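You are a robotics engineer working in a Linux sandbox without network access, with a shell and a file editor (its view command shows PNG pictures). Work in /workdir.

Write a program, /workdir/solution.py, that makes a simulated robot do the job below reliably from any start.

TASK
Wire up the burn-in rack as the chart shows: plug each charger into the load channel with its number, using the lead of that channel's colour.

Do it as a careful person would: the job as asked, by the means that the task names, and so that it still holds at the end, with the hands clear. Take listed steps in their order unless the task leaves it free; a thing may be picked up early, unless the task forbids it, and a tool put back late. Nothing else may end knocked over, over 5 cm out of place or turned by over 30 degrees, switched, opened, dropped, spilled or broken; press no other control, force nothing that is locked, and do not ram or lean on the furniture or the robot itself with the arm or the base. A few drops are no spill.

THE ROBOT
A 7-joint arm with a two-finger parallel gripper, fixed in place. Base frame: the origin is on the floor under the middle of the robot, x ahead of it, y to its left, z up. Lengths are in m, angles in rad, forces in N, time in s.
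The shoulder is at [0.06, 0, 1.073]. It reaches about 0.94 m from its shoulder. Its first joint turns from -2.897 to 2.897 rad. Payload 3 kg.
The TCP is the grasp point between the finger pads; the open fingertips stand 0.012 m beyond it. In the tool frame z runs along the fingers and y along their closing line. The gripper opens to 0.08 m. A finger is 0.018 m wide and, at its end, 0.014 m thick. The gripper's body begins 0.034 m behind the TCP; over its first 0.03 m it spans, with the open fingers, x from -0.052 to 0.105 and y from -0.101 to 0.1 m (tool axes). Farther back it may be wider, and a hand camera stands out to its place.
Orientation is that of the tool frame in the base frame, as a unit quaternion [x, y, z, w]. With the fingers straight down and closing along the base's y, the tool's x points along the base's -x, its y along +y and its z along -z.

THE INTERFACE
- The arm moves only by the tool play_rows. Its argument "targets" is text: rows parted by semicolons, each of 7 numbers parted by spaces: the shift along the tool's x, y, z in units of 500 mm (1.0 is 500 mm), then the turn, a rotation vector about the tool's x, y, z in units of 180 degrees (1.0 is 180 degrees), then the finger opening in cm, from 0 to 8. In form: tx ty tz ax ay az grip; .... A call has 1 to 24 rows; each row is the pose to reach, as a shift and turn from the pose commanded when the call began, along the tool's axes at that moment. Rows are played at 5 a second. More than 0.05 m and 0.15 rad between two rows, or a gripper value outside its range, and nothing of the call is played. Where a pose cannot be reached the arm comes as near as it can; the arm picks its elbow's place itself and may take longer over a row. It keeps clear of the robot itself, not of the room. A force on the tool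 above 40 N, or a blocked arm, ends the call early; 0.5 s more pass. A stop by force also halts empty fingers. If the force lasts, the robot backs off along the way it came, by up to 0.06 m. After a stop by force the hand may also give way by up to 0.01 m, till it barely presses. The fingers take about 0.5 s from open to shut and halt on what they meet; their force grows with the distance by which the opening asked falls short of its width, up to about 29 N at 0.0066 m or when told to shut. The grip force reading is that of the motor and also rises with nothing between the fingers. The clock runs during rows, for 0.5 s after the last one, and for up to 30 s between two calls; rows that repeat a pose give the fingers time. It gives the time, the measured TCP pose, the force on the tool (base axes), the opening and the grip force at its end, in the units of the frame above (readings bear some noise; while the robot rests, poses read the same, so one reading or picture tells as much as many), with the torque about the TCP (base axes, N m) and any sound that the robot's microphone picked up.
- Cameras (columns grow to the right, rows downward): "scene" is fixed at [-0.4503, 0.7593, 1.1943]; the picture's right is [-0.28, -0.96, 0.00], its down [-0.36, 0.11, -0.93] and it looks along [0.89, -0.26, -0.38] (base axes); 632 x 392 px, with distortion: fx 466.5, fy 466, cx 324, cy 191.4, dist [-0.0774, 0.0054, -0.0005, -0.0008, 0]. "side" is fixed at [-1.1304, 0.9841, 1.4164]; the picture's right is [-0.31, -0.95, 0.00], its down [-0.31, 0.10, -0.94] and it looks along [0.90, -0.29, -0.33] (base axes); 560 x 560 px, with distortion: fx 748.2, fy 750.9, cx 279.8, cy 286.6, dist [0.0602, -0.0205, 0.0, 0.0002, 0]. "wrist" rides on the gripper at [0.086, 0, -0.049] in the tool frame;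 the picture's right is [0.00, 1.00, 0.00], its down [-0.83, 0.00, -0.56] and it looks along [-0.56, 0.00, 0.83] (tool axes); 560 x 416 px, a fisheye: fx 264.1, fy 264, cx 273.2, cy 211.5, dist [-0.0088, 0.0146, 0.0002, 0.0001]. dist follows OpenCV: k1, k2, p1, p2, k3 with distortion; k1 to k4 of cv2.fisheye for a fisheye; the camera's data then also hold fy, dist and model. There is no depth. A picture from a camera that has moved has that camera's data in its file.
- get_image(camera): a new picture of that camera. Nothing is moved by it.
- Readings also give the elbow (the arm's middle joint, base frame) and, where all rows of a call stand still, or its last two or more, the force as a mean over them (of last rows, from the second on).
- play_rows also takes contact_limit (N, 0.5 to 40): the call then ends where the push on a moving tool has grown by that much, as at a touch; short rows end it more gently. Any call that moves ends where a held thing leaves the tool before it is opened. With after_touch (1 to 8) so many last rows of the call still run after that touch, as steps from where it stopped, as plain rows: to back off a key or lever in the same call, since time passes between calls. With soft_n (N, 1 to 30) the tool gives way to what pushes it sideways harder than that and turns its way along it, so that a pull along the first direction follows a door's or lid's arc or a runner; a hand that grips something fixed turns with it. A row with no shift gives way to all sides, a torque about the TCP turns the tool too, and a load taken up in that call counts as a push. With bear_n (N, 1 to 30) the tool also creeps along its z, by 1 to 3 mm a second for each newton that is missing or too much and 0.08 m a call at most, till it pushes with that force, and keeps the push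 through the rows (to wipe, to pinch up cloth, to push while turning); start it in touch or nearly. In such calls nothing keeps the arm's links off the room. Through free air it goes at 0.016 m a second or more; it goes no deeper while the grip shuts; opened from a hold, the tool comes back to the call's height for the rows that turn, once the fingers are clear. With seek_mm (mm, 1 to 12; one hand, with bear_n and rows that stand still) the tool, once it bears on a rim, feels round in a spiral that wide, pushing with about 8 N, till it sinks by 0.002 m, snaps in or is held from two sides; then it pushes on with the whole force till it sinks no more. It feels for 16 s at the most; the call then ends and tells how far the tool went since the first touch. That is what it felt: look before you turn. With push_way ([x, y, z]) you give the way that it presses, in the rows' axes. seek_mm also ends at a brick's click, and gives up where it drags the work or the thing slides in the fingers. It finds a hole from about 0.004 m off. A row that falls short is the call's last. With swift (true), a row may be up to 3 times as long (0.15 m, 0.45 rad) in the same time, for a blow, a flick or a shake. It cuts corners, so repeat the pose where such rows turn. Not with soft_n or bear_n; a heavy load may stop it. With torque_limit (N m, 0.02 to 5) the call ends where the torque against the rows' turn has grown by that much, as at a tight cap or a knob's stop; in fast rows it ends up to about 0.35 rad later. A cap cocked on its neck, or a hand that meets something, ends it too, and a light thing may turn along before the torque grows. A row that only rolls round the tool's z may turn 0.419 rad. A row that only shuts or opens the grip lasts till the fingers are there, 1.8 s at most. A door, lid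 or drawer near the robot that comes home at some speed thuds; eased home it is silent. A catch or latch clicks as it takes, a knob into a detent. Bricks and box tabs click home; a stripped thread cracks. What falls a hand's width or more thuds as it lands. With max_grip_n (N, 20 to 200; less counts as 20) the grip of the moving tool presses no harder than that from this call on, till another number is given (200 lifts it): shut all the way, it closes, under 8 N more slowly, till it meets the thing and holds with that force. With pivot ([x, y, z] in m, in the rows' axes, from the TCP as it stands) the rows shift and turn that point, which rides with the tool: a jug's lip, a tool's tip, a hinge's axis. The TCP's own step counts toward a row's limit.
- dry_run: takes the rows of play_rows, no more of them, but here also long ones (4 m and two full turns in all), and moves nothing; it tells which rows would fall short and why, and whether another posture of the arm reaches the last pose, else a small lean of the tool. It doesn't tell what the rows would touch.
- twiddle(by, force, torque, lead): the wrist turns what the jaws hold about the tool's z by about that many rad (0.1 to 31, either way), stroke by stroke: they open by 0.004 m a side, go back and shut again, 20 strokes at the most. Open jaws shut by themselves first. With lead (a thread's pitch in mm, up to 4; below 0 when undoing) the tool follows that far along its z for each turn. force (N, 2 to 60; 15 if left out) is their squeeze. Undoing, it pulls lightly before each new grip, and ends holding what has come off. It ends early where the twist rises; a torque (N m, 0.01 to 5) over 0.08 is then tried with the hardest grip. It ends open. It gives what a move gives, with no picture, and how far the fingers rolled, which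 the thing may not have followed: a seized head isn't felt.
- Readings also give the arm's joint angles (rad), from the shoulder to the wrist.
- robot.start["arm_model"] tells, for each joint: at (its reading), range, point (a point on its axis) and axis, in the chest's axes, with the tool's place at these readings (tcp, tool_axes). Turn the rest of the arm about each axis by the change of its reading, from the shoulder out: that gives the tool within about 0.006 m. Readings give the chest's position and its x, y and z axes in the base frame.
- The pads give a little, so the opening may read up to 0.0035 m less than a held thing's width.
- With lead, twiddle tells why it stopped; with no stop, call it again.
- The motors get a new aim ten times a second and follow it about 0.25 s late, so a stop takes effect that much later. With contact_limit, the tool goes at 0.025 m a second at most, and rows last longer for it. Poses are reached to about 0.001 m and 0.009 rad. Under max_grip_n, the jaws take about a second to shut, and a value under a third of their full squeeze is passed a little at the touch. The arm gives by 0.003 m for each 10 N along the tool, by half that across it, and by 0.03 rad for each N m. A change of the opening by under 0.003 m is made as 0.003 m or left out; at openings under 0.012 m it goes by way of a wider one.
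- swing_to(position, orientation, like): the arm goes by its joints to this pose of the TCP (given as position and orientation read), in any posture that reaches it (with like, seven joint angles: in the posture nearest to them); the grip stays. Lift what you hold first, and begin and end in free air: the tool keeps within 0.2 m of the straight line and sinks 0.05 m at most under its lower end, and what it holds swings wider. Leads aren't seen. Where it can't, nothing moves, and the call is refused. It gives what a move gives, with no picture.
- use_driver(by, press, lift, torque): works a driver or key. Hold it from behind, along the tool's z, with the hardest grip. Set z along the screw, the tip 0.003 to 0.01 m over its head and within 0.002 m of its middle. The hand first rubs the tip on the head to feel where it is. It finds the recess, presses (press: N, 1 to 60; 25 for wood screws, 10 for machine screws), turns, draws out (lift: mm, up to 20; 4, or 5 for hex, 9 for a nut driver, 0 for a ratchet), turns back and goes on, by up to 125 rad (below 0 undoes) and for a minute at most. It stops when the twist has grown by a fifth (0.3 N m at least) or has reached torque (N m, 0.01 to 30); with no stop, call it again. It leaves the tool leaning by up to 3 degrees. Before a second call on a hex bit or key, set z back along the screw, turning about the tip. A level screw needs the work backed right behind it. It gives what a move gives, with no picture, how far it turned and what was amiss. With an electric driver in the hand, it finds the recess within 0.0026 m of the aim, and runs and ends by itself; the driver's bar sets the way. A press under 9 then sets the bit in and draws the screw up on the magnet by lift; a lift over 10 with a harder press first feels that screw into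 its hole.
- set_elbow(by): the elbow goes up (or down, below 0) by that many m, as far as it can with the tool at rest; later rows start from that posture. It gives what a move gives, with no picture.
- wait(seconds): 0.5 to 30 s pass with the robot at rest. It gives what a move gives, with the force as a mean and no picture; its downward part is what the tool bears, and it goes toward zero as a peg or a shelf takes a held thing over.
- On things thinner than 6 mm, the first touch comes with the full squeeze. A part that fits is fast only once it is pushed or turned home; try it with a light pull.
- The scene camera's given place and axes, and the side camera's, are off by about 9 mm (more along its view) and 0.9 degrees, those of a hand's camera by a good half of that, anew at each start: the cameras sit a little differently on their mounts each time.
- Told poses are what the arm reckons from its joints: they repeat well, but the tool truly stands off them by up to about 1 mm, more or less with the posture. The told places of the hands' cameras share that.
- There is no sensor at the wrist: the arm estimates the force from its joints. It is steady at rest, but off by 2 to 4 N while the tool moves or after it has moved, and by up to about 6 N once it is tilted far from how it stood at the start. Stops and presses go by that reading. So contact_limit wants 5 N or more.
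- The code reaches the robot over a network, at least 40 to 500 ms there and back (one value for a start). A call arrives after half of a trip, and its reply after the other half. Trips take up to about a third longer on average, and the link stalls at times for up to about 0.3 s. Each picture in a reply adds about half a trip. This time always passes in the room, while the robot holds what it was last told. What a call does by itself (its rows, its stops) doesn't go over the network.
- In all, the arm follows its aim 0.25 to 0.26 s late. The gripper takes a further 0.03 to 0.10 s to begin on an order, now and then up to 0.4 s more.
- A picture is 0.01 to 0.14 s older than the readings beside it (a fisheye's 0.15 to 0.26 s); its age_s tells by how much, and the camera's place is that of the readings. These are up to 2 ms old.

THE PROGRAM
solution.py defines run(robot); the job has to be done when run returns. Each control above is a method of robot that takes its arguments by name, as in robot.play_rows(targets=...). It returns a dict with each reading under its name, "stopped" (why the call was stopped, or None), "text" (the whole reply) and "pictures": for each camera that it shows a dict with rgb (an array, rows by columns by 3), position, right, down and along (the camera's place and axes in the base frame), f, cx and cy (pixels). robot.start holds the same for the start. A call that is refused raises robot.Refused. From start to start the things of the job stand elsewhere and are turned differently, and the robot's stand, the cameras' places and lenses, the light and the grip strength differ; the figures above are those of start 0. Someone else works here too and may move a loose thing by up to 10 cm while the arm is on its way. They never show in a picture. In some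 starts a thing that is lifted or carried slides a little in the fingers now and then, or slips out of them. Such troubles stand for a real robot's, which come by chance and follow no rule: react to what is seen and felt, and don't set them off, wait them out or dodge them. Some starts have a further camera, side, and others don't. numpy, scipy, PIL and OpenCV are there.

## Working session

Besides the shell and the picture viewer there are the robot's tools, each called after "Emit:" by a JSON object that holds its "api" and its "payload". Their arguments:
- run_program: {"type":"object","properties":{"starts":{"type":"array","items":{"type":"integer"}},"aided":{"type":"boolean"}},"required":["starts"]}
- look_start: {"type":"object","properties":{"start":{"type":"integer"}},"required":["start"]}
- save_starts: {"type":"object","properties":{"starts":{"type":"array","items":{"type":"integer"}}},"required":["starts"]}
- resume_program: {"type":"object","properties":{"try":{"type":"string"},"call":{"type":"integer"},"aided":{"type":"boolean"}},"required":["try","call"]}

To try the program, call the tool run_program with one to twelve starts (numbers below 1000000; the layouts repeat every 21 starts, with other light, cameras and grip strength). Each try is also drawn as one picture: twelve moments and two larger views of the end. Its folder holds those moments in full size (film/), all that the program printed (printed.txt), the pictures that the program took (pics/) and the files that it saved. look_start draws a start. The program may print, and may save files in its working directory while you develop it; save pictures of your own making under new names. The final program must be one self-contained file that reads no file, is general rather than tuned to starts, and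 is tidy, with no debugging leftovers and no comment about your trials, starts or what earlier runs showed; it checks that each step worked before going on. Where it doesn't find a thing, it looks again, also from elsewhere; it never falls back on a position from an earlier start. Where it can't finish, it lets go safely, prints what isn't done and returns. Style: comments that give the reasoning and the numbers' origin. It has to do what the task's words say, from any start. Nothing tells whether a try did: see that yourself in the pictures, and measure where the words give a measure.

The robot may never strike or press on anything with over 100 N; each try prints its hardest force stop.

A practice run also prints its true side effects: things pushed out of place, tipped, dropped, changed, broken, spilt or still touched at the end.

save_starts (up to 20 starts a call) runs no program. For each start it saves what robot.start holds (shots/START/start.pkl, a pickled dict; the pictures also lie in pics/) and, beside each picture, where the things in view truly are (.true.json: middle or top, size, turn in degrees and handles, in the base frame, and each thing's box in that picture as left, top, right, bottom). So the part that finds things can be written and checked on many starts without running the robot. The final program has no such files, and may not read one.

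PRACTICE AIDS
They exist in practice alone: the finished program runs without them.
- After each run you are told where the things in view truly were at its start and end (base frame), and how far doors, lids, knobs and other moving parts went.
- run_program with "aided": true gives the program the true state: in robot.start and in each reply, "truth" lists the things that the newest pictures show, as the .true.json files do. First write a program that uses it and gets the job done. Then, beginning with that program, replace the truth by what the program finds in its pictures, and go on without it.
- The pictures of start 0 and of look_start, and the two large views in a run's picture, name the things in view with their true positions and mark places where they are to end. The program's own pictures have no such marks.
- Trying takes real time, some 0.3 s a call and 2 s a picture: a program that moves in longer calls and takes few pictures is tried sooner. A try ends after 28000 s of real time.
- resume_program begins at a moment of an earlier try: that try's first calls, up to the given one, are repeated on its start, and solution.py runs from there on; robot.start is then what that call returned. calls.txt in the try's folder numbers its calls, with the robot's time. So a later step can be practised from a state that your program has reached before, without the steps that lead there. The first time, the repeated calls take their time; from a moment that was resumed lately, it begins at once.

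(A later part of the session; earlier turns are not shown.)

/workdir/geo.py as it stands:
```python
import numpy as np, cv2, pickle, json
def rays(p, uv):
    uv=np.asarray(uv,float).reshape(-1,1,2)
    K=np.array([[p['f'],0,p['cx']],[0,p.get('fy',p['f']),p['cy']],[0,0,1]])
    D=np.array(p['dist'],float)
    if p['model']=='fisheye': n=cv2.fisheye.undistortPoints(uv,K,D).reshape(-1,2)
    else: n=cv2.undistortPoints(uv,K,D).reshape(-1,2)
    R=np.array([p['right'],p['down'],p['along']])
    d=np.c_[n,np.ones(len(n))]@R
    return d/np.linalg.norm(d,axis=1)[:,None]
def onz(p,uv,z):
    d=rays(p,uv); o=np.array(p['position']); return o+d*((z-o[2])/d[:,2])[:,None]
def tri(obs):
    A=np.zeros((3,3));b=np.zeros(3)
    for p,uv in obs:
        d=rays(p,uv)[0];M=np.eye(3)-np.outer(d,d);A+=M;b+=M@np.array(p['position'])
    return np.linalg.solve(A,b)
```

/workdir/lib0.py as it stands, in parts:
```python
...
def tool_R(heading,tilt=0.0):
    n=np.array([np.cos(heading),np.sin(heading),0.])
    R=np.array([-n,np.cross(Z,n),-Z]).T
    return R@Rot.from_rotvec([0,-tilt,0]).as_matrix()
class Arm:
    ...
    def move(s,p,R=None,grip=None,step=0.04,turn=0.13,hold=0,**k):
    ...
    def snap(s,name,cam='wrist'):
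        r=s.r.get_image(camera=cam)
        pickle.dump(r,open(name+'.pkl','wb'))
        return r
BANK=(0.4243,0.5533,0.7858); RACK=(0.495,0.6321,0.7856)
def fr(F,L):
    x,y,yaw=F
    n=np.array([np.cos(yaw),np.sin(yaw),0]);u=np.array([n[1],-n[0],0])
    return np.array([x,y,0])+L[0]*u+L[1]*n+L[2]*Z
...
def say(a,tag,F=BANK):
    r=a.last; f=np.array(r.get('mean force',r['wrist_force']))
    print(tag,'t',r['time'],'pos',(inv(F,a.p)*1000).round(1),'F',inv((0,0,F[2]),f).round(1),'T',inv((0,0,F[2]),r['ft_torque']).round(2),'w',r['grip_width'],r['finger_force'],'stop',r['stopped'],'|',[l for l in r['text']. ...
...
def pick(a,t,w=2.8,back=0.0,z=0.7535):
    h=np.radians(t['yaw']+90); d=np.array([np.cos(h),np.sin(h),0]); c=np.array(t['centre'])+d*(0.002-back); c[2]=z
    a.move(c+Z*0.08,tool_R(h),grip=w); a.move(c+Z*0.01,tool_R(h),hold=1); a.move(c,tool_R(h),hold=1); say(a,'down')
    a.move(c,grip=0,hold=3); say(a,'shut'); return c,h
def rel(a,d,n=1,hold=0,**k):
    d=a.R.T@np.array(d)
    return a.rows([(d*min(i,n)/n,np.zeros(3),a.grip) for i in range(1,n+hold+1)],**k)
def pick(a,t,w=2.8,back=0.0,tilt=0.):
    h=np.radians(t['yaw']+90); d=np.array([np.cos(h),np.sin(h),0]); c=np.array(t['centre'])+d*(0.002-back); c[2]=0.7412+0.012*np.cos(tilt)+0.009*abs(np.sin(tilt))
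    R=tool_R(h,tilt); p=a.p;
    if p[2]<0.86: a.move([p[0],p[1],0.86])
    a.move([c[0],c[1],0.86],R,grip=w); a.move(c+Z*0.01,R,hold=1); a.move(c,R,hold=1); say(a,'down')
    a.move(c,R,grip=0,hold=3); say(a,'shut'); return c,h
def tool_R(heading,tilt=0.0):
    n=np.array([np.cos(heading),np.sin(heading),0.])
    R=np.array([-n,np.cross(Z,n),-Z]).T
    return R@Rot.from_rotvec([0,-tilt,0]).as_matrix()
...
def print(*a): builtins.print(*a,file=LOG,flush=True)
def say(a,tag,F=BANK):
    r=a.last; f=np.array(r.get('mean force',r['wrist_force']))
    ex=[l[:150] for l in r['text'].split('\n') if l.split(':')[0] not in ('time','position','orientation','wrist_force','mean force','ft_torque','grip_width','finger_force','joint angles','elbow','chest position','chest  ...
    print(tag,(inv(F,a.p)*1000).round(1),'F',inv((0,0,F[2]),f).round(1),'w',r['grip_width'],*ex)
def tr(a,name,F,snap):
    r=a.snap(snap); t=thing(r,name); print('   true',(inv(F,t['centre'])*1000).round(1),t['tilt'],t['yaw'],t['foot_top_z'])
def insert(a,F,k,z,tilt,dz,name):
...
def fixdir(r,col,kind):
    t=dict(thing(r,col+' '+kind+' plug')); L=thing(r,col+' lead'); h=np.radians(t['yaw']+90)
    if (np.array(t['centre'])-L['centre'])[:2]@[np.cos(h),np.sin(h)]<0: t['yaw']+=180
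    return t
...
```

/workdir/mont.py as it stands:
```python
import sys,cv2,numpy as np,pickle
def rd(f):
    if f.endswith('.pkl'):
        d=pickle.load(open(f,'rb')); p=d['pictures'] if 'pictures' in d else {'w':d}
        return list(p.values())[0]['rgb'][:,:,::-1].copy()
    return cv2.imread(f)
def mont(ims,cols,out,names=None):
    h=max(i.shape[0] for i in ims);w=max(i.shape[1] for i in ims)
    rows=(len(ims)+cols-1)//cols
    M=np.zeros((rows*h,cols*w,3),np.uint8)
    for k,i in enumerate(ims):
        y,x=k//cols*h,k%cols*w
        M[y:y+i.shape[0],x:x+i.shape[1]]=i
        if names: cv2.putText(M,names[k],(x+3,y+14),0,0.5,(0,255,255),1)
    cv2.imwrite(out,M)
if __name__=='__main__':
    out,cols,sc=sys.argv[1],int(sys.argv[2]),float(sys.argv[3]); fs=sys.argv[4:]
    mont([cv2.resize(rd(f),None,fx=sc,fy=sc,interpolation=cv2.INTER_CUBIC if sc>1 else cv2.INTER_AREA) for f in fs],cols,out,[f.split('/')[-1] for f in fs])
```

View /workdir/v/a.png

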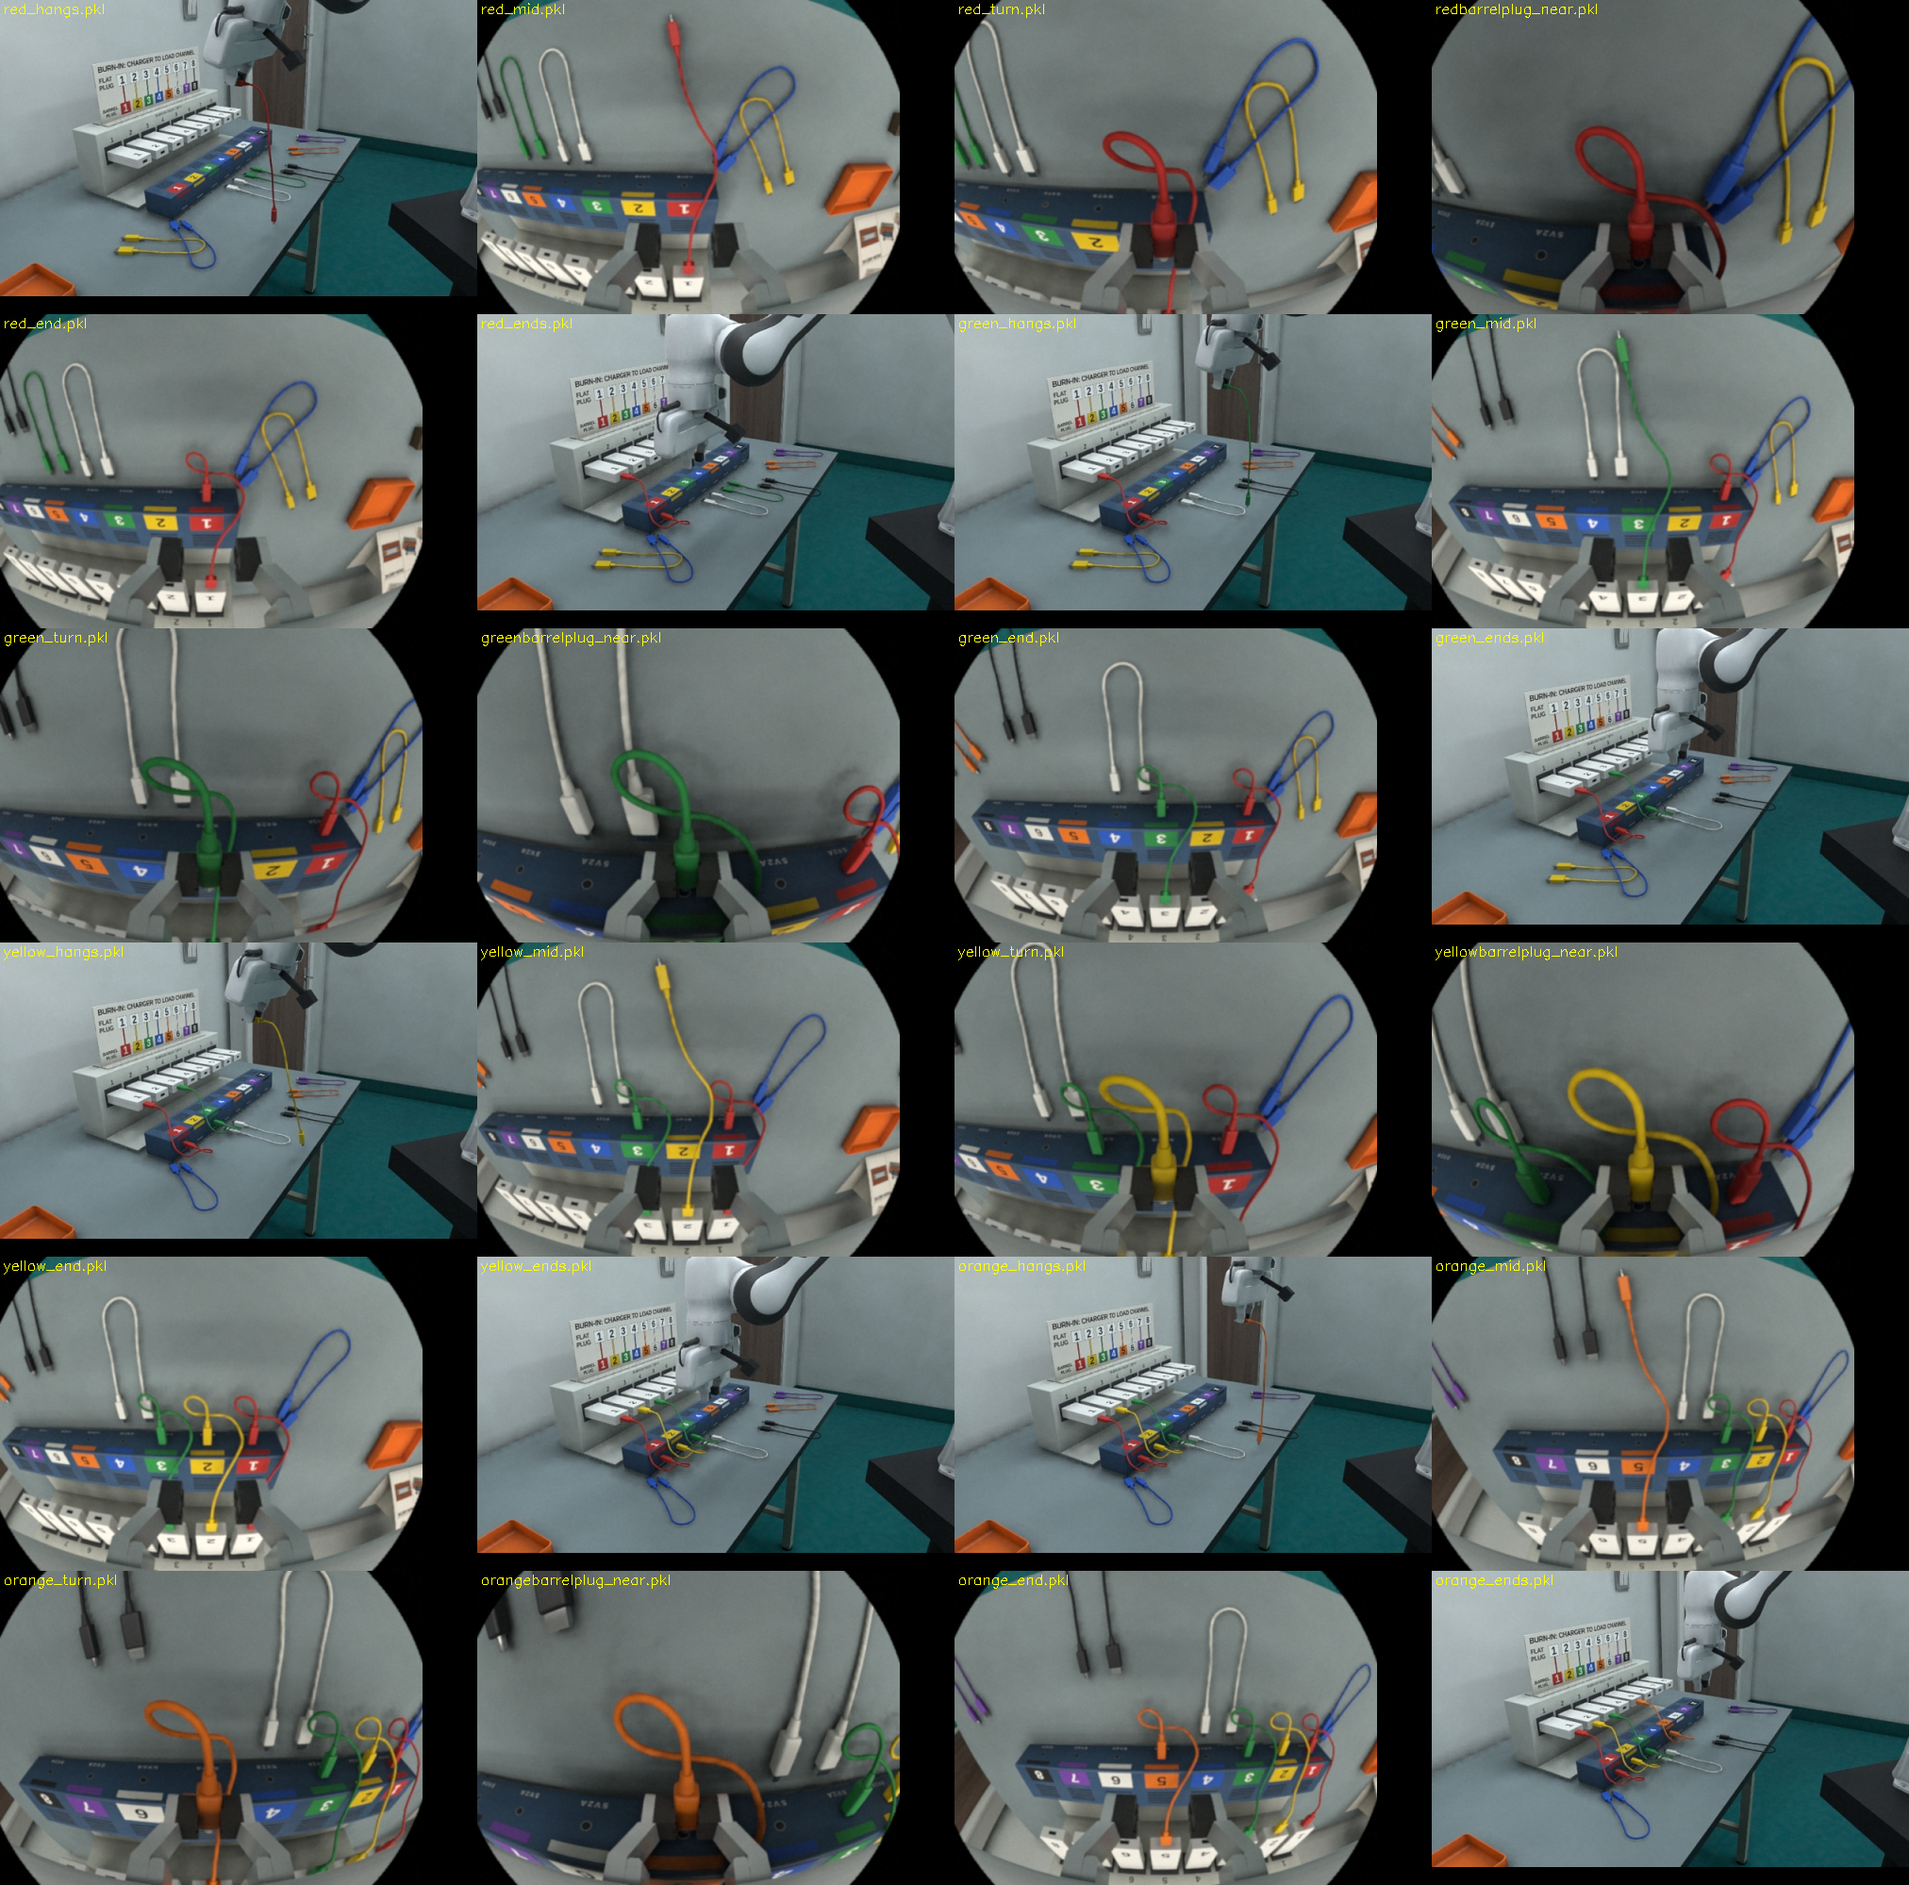

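```bash
cd /workdir; grep -n "" runs/008_start0/calls.txt | sed -n 128,140p; grep -c . runs/008_start0/calls.txt; cat lib0.py > solution.py; cat >> solution.py <<'E'
def run(robot):
    a=Arm(robot); r=robot.start; H=BANK[2]
    a.move(a.p+Z*0.05); a.move(fr(BANK,(0.19,-0.1,0.93)),tool_R(H),hold=2); r=a.snap('x0')
    t=fixdir(r,'orange','flat'); print(t)
    tf=0.2
    h=np.radians(t['yaw']+90); t['yaw']=np.degrees((h+np.pi)%(2*np.pi)-np.pi+0.35)-90
    c,h=pick(a,t,tilt=tf,back=0.002,w=3.2); dz=c[2]-0.7445
    a.move(c+Z*0.06,hold=1); tr(a,'orange flat plug',BANK,'x1'); a.move(fr(BANK,(0.093,-0.04,0.851+dz)),tool_R(H,tf))
    insert(a,RACK,5,0.8511,tf,dz,'orange flat plug')
    a.move(fr(BANK,(0.19,-0.1,0.93)),tool_R(H),hold=2)
    # probe the hand against the bare table and the bank's top, right of the leads
    a.grip=0
    for tilt in (0,0.3,0.45,0.6,0.75):
        a.move(fr(BANK,(0.32,0.04,0.85)),tool_R(H,tilt),hold=1); a.move(fr(BANK,(0.32,0.04,0.80)),hold=1)
        rel(a,-Z*0.055,22,contact_limit=6); say(a,'table tilt %.2f'%tilt); rel(a,Z*0.04,1,1)
E
```

```text
128:128 201.2 s play_rows
129:129 201.6 s get_image
130:130 202.1 s get_image
131:131 206.8 s play_rows
132:132 208.5 s play_rows
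133:133 209.8 s play_rows
134:134 211.5 s play_rows
135:135 212.7 s play_rows
136:136 217.2 s play_rows
137:137 219.0 s play_rows
138:138 220.6 s play_rows
139:139 220.9 s get_image
140:140 223.8 s play_rows
186
```

Emit:
{"api": "resume_program", "payload": {"try": "runs/008_start0", "call": 146, "aided": true}}

```text
start 0: the program ran to its end; ended at 304 s after 40 calls; force stops 5, the hardest at 43 N; side effects: none; picture: runs/010_start0/film.png
truly, at the start (base frame, m): red lead middle [0.182, 0.518, 0.742]; red flat plug middle [0.25, 0.582, 0.745], turned -59.0 degrees; red barrel plug middle [0.271, 0.548, 0.745], turned -59.0 degrees; yellow lead middle [0.147, 0.742, 0.742]; yellow flat plug middle [0.154, 0.835, 0.745], turned -17.0 degrees; yellow barrel plug middle [0.192, 0.824, 0.745], turned -17.0 degrees; green lead middle [0.352, 0.425, 0.742]; green flat plug middle [0.401, 0.505, 0.745], turned -44.0 degrees; green barrel plug middle [0.43, 0.477, 0.745], turned -44.0 degrees; blue lead middle [0.124, 0.698, 0.744]; blue flat plug middle [0.214, 0.735, 0.745], turned -77.0 degrees; blue barrel plug middle [0.207, 0.71, 0.745], turned -62.0 degrees; orange lead middle [0.516, 0.226, 0.742]; orange flat plug middle [0.511, 0.32, 0.745], turned -10.0 degrees; orange barrel plug middle [0.551, 0.313, 0.745], turned -10.0 degrees; white lead middle [0.297, 0.492, 0.742]
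truly, at the end (base frame, m): red lead middle [0.188, 0.644, 0.75]; red flat plug middle [0.258, 0.595, 0.745], turned -135.0 degrees; red barrel plug middle [0.26, 0.695, 0.772], turned -45.0 degrees; yellow lead middle [0.268, 0.703, 0.799]; yellow flat plug middle [0.374, 0.729, 0.852], turned -45.0 degrees; yellow barrel plug middle [0.211, 0.798, 0.747], turned -152.0 degrees; green lead middle [0.297, 0.529, 0.752]; green flat plug middle [0.391, 0.511, 0.745], turned -98.0 degrees; green barrel plug middle [0.348, 0.607, 0.772], turned -45.0 degrees; blue lead middle [0.128, 0.675, 0.743]; blue flat plug middle [0.209, 0.728, 0.745], turned -61.0 degrees; blue barrel plug middle [0.208, 0.709, 0.745], turned -55.0 degrees; orange lead middle [0.454, 0.487, 0.83]; orange flat plug middle [0.549, 0.554, 0.851], turned 135.0 degrees; orange barrel plug middle [0.435, 0.519, 0.771], turned -45.0 degrees; white lead middle [0.283, 0.512, 0.742]
```

```bash
cd /workdir; R=$(ls -d runs/* | tail -1); cat $R/log.txt | cut -c1-170;  python3 mont.py v/a.png 3 1 $R/x?.pkl $R/*_in.pkl
```

```text
{'name': 'orange flat plug', 'centre': [0.513, 0.365, 0.745], 'size': [0.016, 0.009, 0.048], 'yaw': 269.0, 'tilt': 90, 'foot_top_z': [0.74, 0.749]}
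down [196.3 -70.  754.9] F [-2.5 -1.3 -0.8] w 0.032 stops so far: 5, the hardest at 43 N
shut [195.3 -70.4 754.9] F [-2.  -1.4 -0.6] w 0.0151 stops so far: 5, the hardest at 43 N
   true [196.5 -71.2 805. ] 93 109.0 [0.799, 0.811]
near [ 93.1 -26.8 860.8] F [-1.3 -0.6 -0.3] w 0.0151 stops so far: 5, the hardest at 43 N
   true [ 92.7 -27.7 852. ] 93 136.0 [0.846, 0.858]
push [ 94.  -20.5 860.2] F [ -0.6 -16.9   1. ] w 0.0151 stops so far: 5, the hardest at 43 N
push [ 93.8 -16.1 860.3] F [ -0.7 -19.7   1.6] w 0.0151 heard: snap stops so far: 5, the hardest at 43 N
open [ 93.8 -16.2 860.3] F [-1.5 -1.4 -0.7] w 0.0263 stops so far: 5, the hardest at 43 N
up [ 93.1 -14.9 921.1] F [-2.1 -0.3 -1.2] w 0.0263 stops so far: 5, the hardest at 43 N
   true [ 93.4 -17.1 851. ] 92 135.0 [0.846, 0.857]
table tilt 0.00 [320.3  40.6 765.1] F [-1.7  0.7 -0.3] w 0.0 stops so far: 5, the hardest at 43 N stopped in row 17: the force on the tool changed by as much as was asked
table tilt 0.30 [319.9  40.  770.9] F [-0.5 -2.1  2.2] w 0.0 stops so far: 5, the hardest at 43 N stopped in row 14: the force on the tool changed by as much as was asked
table tilt 0.45 [318.5  40.6 775.2] F [-0.1 -0.5  0.8] w 0.0 stops so far: 5, the hardest at 43 N stopped in row 13: the force on the tool changed by as much as was asked
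table tilt 0.60 [319.3  39.  779.2] F [-0.2  0.4  0. ] w 0.0 stops so far: 5, the hardest at 43 N stopped in row 11: the force on the tool changed by as much as was asked
table tilt 0.75 [319.2  39.5 785.1] F [-0.1 -0.1  1. ] w 0.0 stops so far: 5, the hardest at 43 N stopped in row 9: the force on the tool changed by as much as was asked;
```

View /workdir/v/a.png

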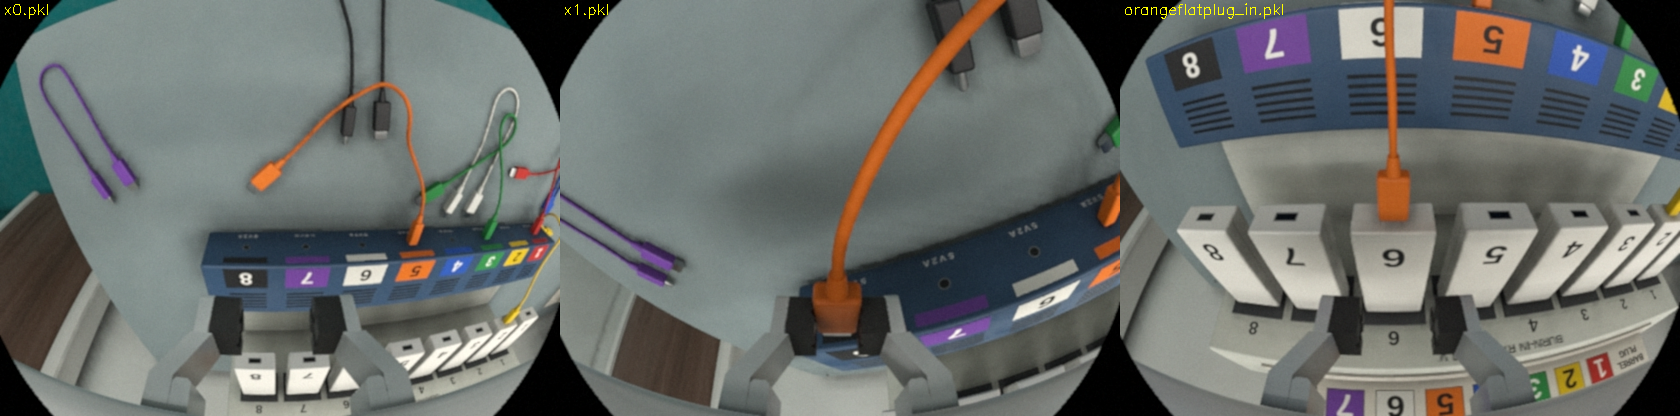

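```bash
cd /workdir && ls && cat lib0.py && cat t3.py && cat ba0.py && cat ba1.py
```

```text
ba0.py
ba1.py
banks.pkl
g0.pkl
g1.pkl
geo.py
lib0.py
mont.py
pics
runs
shots
solution.py
start0
t1.py
t2.py
t3.py
t_mont.py
v
import numpy as np, cv2, pickle, time
from scipy.spatial.transform import Rotation as Rot, Slerp
Z=np.array([0,0,1.])
def tool_R(heading,tilt=0.0):
    n=np.array([np.cos(heading),np.sin(heading),0.])
    R=np.array([-n,np.cross(Z,n),-Z]).T
    return R@Rot.from_rotvec([0,-tilt,0]).as_matrix()
class Arm:
    def __init__(s,robot):
        s.r=robot; s.last=robot.start; s.grip=robot.start['grip_width']*100; s.grip=min(8,s.grip); s.n=0; s.log=[]
    @property
    def p(s): return np.array(s.last['position'])
    @property
    def R(s): return Rot.from_quat(s.last['orientation']).as_matrix()
    def rows(s,rows,**k):
        t=';'.join(' '.join('%.5f'%v for v in list(np.array(r[0])/0.5)+list(np.array(r[1])/np.pi)+[r[2]]) for r in rows)
        s.last=s.r.play_rows(targets=t,**k); return s.last
    def move(s,p,R=None,grip=None,step=0.04,turn=0.13,hold=0,**k):
        if grip is not None: s.grip=grip
        for _ in range(6):
            R0=s.R; R1=R0 if R is None else R
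            d=R0.T@(np.array(p)-s.p); w=Rot.from_matrix(R0.T@R1).as_rotvec()
            n=int(max(1,np.ceil(np.linalg.norm(d)/step),np.ceil(np.linalg.norm(w)/turn)))
            m=min(n,24-hold)
            s.rows([(d*i/n,w*i/n,s.grip) for i in list(range(1,m+1))+[m]*hold],**k)
            if m==n or s.last['stopped']: break
        return s.last
    def snap(s,name,cam='wrist'):
        r=s.r.get_image(camera=cam)
        pickle.dump(r,open(name+'.pkl','wb'))
        return r
BANK=(0.4243,0.5533,0.7858); RACK=(0.495,0.6321,0.7856)
def fr(F,L):
    x,y,yaw=F
    n=np.array([np.cos(yaw),np.sin(yaw),0]);u=np.array([n[1],-n[0],0])
    return np.array([x,y,0])+L[0]*u+L[1]*n+L[2]*Z
def inv(F,X):
    x,y,yaw=F
    n=np.array([np.cos(yaw),np.sin(yaw),0]);u=np.array([n[1],-n[0],0]);d=np.array(X)-[x,y,0]
    return np.array([d@u,d@n,d[2]])
def say(a,tag,F=BANK):
    r=a.last; f=np.array(r.get('mean force',r['wrist_force']))
    print(tag,'t',r['time'],'pos',(inv(F,a.p)*1000).round(1),'F',inv((0,0,F[2]),f).round(1),'T',inv((0,0,F[2]),r['ft_torque']).round(2),'w',r['grip_width'],r['finger_force'],'stop',r['stopped'],'|',[l for l in r['text'].split('\n') if l.split(':')[0] not in ('time','position','orientation','wrist_force','mean force','ft_torque','grip_width','finger_force','joint angles','elbow','chest position','chest axes',"joints allow a turn about the tool's z of")])
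def thing(r,name):
    return [t for t in r['truth'] if t['name']==name][0]
def pick(a,t,w=2.8,back=0.0,z=0.7535):
    h=np.radians(t['yaw']+90); d=np.array([np.cos(h),np.sin(h),0]); c=np.array(t['centre'])+d*(0.002-back); c[2]=z
    a.move(c+Z*0.08,tool_R(h),grip=w); a.move(c+Z*0.01,tool_R(h),hold=1); a.move(c,tool_R(h),hold=1); say(a,'down')
    a.move(c,grip=0,hold=3); say(a,'shut'); return c,h
def rel(a,d,n=1,hold=0,**k):
    d=a.R.T@np.array(d)
    return a.rows([(d*min(i,n)/n,np.zeros(3),a.grip) for i in range(1,n+hold+1)],**k)
def pick(a,t,w=2.8,back=0.0,tilt=0.):
    h=np.radians(t['yaw']+90); d=np.array([np.cos(h),np.sin(h),0]); c=np.array(t['centre'])+d*(0.002-back); c[2]=0.7412+0.012*np.cos(tilt)+0.009*abs(np.sin(tilt))
    R=tool_R(h,tilt); p=a.p;
    if p[2]<0.86: a.move([p[0],p[1],0.86])
    a.move([c[0],c[1],0.86],R,grip=w); a.move(c+Z*0.01,R,hold=1); a.move(c,R,hold=1); say(a,'down')
    a.move(c,R,grip=0,hold=3); say(a,'shut'); return c,h
def tool_R(heading,tilt=0.0):
    n=np.array([np.cos(heading),np.sin(heading),0.])
    R=np.array([-n,np.cross(Z,n),-Z]).T
    return R@Rot.from_rotvec([0,-tilt,0]).as_matrix()
import builtins
LOG=open('log.txt','w')
def print(*a): builtins.print(*a,file=LOG,flush=True)
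def say(a,tag,F=BANK):
    r=a.last; f=np.array(r.get('mean force',r['wrist_force']))
    ex=[l[:150] for l in r['text'].split('\n') if l.split(':')[0] not in ('time','position','orientation','wrist_force','mean force','ft_torque','grip_width','finger_force','joint angles','elbow','chest position','chest axes',"joints allow a turn about the tool's z of")]
    print(tag,(inv(F,a.p)*1000).round(1),'F',inv((0,0,F[2]),f).round(1),'w',r['grip_width'],*ex)
def tr(a,name,F,snap):
    r=a.snap(snap); t=thing(r,name); print('   true',(inv(F,t['centre'])*1000).round(1),t['tilt'],t['yaw'],t['foot_top_z'])
def insert(a,F,k,z,tilt,dz,name):
    R=tool_R(F[2],tilt); u=(k-3.5)*0.062; n=fr((0,0,F[2]),(0,1,0))
    P=fr(F,(u,-0.028,z+dz)); a.move(P,R,hold=2); a.move(P,R,hold=2); say(a,'near',F); tr(a,name,F,name.replace(' ','')+'_near')
    rel(a,n*0.011,6,3); say(a,'push',F)
    if inv(F,a.p)[1]>-0.022: rel(a,n*0.006,3,3); say(a,'push',F)
    else:
        rel(a,-n*0.009,3,1); rel(a,n*0,1,5,bear_n=22,seek_mm=4,push_way=list(a.R.T@n)); say(a,'seek',F)
    rel(a,-n*0.004,1,1); a.grip=2.6; rel(a,n*0,1,3); say(a,'open',F)
    rel(a,Z*0.06-n*0.0,3,1); say(a,'up',F); tr(a,name,F,name.replace(' ','')+'_in')
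def fixdir(r,col,kind):
    t=dict(thing(r,col+' '+kind+' plug')); L=thing(r,col+' lead'); h=np.radians(t['yaw']+90)
    if (np.array(t['centre'])-L['centre'])[:2]@[np.cos(h),np.sin(h)]<0: t['yaw']+=180
    return t
def turn_to(a,p,h,tilt,h0):
    n=int(abs(h-h0)/2.5)+1; p0=a.p
    for i in range(1,n+1): a.move(p0+(p-p0)*i/n,tool_R(h0+(h-h0)*i/n,tilt))
import numpy as np,cv2,json,time
from t_mont import load
from geo import *
from mont import mont
def project(p,X):
    R=np.array([p['right'],p['down'],p['along']]);Y=(X-p['position'])@R.T;k=p['dist']
    if p['model']=='fisheye':
        r=np.hypot(Y[...,0],Y[...,1]); t=np.arctan2(r,Y[...,2]); t2=t*t
        s=t*(1+t2*(k[0]+t2*(k[1]+t2*(k[2]+t2*k[3]))))/np.maximum(r,1e-9);x,y=s*Y[...,0],s*Y[...,1];ok=t<1.05
    else:
        z=np.maximum(Y[...,2],1e-3);x,y=Y[...,0]/z,Y[...,1]/z;r2=x*x+y*y;ok=r2<1.2
        s=1+r2*(k[0]+r2*k[1]);x,y=x*s,y*s
    q=np.stack([p['cx']+p['f']*x,p['cy']+p['fy']*y],-1);q[~ok]=-99;return q
LAB=np.array([(175,45,45),(215,180,35),(50,140,65),(45,80,185),(215,105,35),(215,215,210),(115,60,165),(45,47,52)],float);NAVY=np.array((55,80,115.))
def feat(c):
    l=np.log(np.asarray(c,np.float32)+12);return np.stack([l[...,0]-l[...,1],l[...,2]-(l[...,0]+l[...,1])/2,l.mean(-1)],-1)
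def find(p):
    res=.005;g=np.arange(-1.1,1.1,res);x,y=np.meshgrid(g,g)
    q=project(p,np.stack([x,y,0*x+.8],-1)).astype(np.float32)
    im=cv2.remap(p['rgb'],q[...,0],q[...,1],cv2.INTER_LINEAR);seen=cv2.remap(np.ones(p['rgb'].shape[:2],np.uint8),q[...,0],q[...,1],cv2.INTER_NEAREST)
    f=feat(im)
    def like(c): return np.exp(-.5*(((f-feat(c))/[.25,.3,.55])**2).sum(-1))*seen
    L=[cv2.blur(like(c),(4,4)) for c in LAB];N=cv2.blur(like(NAVY),(2,2))
    best=(0,)
    for k in (0,1,2,4,6):
        j,i=np.where(L[k]>.35)
        if len(i)==0: continue
        if len(i)>1500: s=np.random.choice(len(i),1500,False);i,j=i[s],j[s]
        yaw=np.radians(np.arange(0,360,1.5));u=np.c_[np.sin(yaw),-np.cos(yaw)]/res;n=np.c_[np.cos(yaw),np.sin(yaw)]/res
        def at(M,a,b): return M[np.clip(np.rint(j[:,None]+a*u[:,1]+b*n[:,1]).astype(int),0,len(g)-1),np.clip(np.rint(i[:,None]+a*u[:,0]+b*n[:,0]).astype(int),0,len(g)-1)]
        S=sum(at(L[c],(c-k)*.062,0)*(.4+.3*at(N,(c-k+.5)*.062,0.01)+.3*at(N,(c-k)*.062,0.032)) for c in range(8))
        a,b=np.unravel_index(S.argmax(),S.shape)
        if S[a,b]>best[0]: best=(S[a,b],*(np.array([g[i[a]],g[j[a]]])+res*((3.5-k)*.062*u[b]-.0176*n[b])),yaw[b])
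    return best
if __name__=='__main__':
  out={}
  for s in range(21):
    d=load(s);t=time.time();r={c:find(p) for c,p in d['pictures'].items()}
    print(s,{c:np.round(v,3).tolist() for c,v in r.items()},round(time.time()-t,1));out[s]=max(r.values())[1:]
  pickle.dump(out,open('banks.pkl','wb'))
import numpy as np, cv2, pickle, sys
from scipy.spatial.transform import Rotation as Rot
from scipy.optimize import least_squares
from scipy.ndimage import map_coordinates
from mont import mont
def proj(p,m,X):
    R=np.array([p['right'],p['down'],p['along']]); 
    Y=((X-p['position'])@R.T-m[:3])@Rot.from_rotvec(m[3:6]).as_matrix()
    r=np.hypot(Y[...,0],Y[...,1]); t=np.arctan2(r,Y[...,2]); k=p['dist']; t2=t*t
    td=t*(1+t2*(k[0]+t2*(k[1]+t2*(k[2]+t2*k[3]))))/np.maximum(r,1e-9)
    return np.stack([p['cx']+p['f']*td*Y[...,0],p['cy']+p['fy']*td*Y[...,1]],-1)
names='bx by byaw rx ry ryaw pitch top lw l0 l1 sw s0 s1 sz sr rp pz pw ph'.split()
def fr(x,y,yaw,L):
    n=np.array([np.cos(yaw),np.sin(yaw),0]);u=np.array([n[1],-n[0],0])
    L=np.asarray(L);return np.array([x,y,0])+L[...,0:1]*u+L[...,1:2]*n+L[...,2:3]*np.array([0,0,1.])
def quadpts(c,n=4):
    c=np.array(c);out=[];tan=[]
    for i in range(4):
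        a,b=c[i],c[(i+1)%4]
        for t in np.linspace(.2,.8,n): out.append(a+(b-a)*t);tan.append(a+(b-a)*(t+.01))
    return out,tan
def model(g):
    g=dict(zip(names,g));A=[];T=[];K=[]
    for k in range(8):
        u=(k-3.5)*g['pitch'];w=g['lw']/2
        for kind,c in enumerate([[(u-w,g['l0'],g['top']),(u+w,g['l0'],g['top']),(u+w,g['l1'],g['top']),(u-w,g['l1'],g['top'])],
          [(u-g['sw']/2,0,g['s0']),(u+g['sw']/2,0,g['s0']),(u+g['sw']/2,0,g['s1']),(u-g['sw']/2,0,g['s1'])]]):
            a,t=quadpts(c);A+=list(fr(g['bx'],g['by'],g['byaw'],a));T+=list(fr(g['bx'],g['by'],g['byaw'],t));K+=[(kind,k)]*len(a)
        an=np.linspace(0,2*np.pi,8,endpoint=False)
        f=lambda an:np.c_[u+g['sr']*np.cos(an),0*an,g['sz']+g['sr']*np.sin(an)]
        A+=list(fr(g['bx'],g['by'],g['byaw'],f(an)));T+=list(fr(g['bx'],g['by'],g['byaw'],f(an+.01)));K+=[(2,k)]*8
        u=(k-3.5)*g['rp'];w=g['pw']/2;h=g['ph']/2
        a,t=quadpts([(u-w,0,g['pz']-h),(u+w,0,g['pz']-h),(u+w,0,g['pz']+h),(u-w,0,g['pz']+h)],3)
        A+=list(fr(g['rx'],g['ry'],g['ryaw'],a));T+=list(fr(g['rx'],g['ry'],g['ryaw'],t));K+=[(3,k)]*len(a)
    return np.array(A),np.array(T),np.array(K)
def draw(P,m,g,idx,out,sc=1.5):
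    A,T,K=model(g);ims=[]
    for i in idx:
        im=cv2.resize(P[i]['rgb'][:,:,::-1],None,fx=sc,fy=sc,interpolation=cv2.INTER_CUBIC)
        for q in proj(P[i],m,A): cv2.circle(im,tuple(np.round((q+.5)*sc-.5).astype(int)),1,(255,0,255),-1)
        ims.append(im)
    mont(ims,2,out)
if __name__=='__main__':
    P=[pickle.load(open('runs/003_start0/e%02d.pkl'%i,'rb'))['pictures']['wrist'] for i in range(11)]
    # hand-picked points first
    obs=[(5,'s',1,(293.6,338.8)),(4,'s',1,(291,248)),(3,'s',1,(287,231)),(5,'s',2,(192.7,338)),(6,'s',2,(291,343)),(7,'s',2,(290,394)),(6,'s',3,(192,343)),(7,'s',3,(194,391)),(7,'s',1,(385,389)),
      (3,'p',2,(238,359)),(4,'p',2,(231,390)),(9,'p',2,(292,392)),(2,'p',2,(376,352)),(3,'p',1,(298,358)),(4,'p',1,(302,390)),(9,'p',1,(345,387)),(2,'p',4,(261,361)),(9,'p',4,(190,390)),(10,'p',4,(397,360)),(10,'p',7,(232,364)),(10,'s',7,(213,246))]
    g0=np.array([.42,.548,.73,.49,.63,.73,.062,.80,.042,.004,.032,.04,.788,.796,.772,.0025,.062,.851,.013,.0055])
    def res(x):
        m=x[:6];o=[]
        for i,k,c,uv in obs:
            X=fr(*x[6:9],[(c-3.5)*x[14],0,x[12]]) if k=='s' else fr(*x[9:12],[(c-3.5)*x[15],0,x[13]])
            o+=list(proj(P[i],m,X)-uv)
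        return np.r_[o,m[:3]/.004,m[3:]/.007]
    r=least_squares(res,np.r_[np.zeros(6),g0[:6],.772,.851,.062,.062],loss='soft_l1');print(r.x.round(4),r.fun.round(1))
    m=r.x[:6];g0[:6]=r.x[6:12];g0[14]=r.x[12];g0[17]=r.x[13];g0[6]=r.x[14];g0[16]=r.x[15]
    pickle.dump((m,g0),open('g0.pkl','wb'))
    draw(P,m,g0,[2,4,6,10],'v/a.png')
from ba0 import *
FING=np.zeros((416,560),np.uint8)
cv2.fillPoly(FING,[np.array([(0,335),(60,370),(85,340),(128,283),(185,283),(188,340),(170,365),(140,400),(280,412),(420,400),(385,365),(365,340),(368,283),(425,283),(470,340),(490,370),(560,335),(560,416),(0,416)])],1)
yy,xx=np.mgrid[:416,:560];FING[np.hypot(xx-273,yy-211)>275]=1
def measure(P,m,g,rng):
    A,T,K=model(g);O=[]
    for i,p in enumerate(P):
        im=cv2.GaussianBlur(p['rgb'].astype(np.float32),(0,0),.6)
        a=proj(p,m,A);t=proj(p,m,T)-a;t/=np.linalg.norm(t,axis=1)[:,None];n=np.c_[-t[:,1],t[:,0]]
        s=np.arange(-rng-.5,rng+.51,.25)
        q=a[:,None]+n[:,None]*s[None,:,None]
        v=np.stack([map_coordinates(im[...,c],[q[...,1],q[...,0]],order=1) for c in range(3)],-1)
        gr=np.linalg.norm(v[:,4:]-v[:,:-4],axis=-1);ss=s[2:-2]
        j=gr.argmax(1);ok=(a[:,0]>4)&(a[:,0]<555)&(a[:,1]>4)&(a[:,1]<411)&(j>0)&(j<len(ss)-1)&(gr.max(1)>6)
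        ok[ok]&=FING[a[ok,1].astype(int),a[ok,0].astype(int)]==0
        d=np.linalg.norm(A-p['position'],axis=1)
        ok&=(d<0.3)&((K[:,0]!=2)|(d<0.16))
        w=np.clip(gr-0.7*gr.max(1)[:,None],0,None);off=(w*ss).sum(1)/(w.sum(1)+1e-9)
        O.append((np.where(ok)[0],(a+n*off[:,None])[ok],n[ok]))
    return O
def fit(P,m,g):
  for rng in (3,2.5,2,1.5,1.5):
    O=measure(P,m,g,rng)
    def res(x):
        A,_,_=model(x[6:]);return np.concatenate([((proj(p,x[:6],A[i])-q)*n).sum(1) for p,(i,q,n) in zip(P,O)]+[x[:3]/.004,x[3:6]/.007,(x[6:]-g)/.01])
    r=least_squares(res,np.r_[m,g],loss='cauchy',f_scale=.5,x_scale='jac');m,g=r.x[:6],r.x[6:]
    print(np.median(abs(r.fun)),len(r.fun))
  print(m.round(4),dict(zip(names,g.round(4).tolist())));return m,g
if __name__=='__main__':
  P=[pickle.load(open('runs/003_start0/e%02d.pkl'%i,'rb'))['pictures']['wrist'] for i in range(11)]
  m,g=pickle.load(open('g0.pkl','rb'));g[7]=.799;g[12]=.786;g[13]=.794;g[9]=.003
  m,g=fit(P,m,g);pickle.dump((m,g),open('g1.pkl','wb'));draw(P,m,g,[4,6],'v/a.png',2)
```

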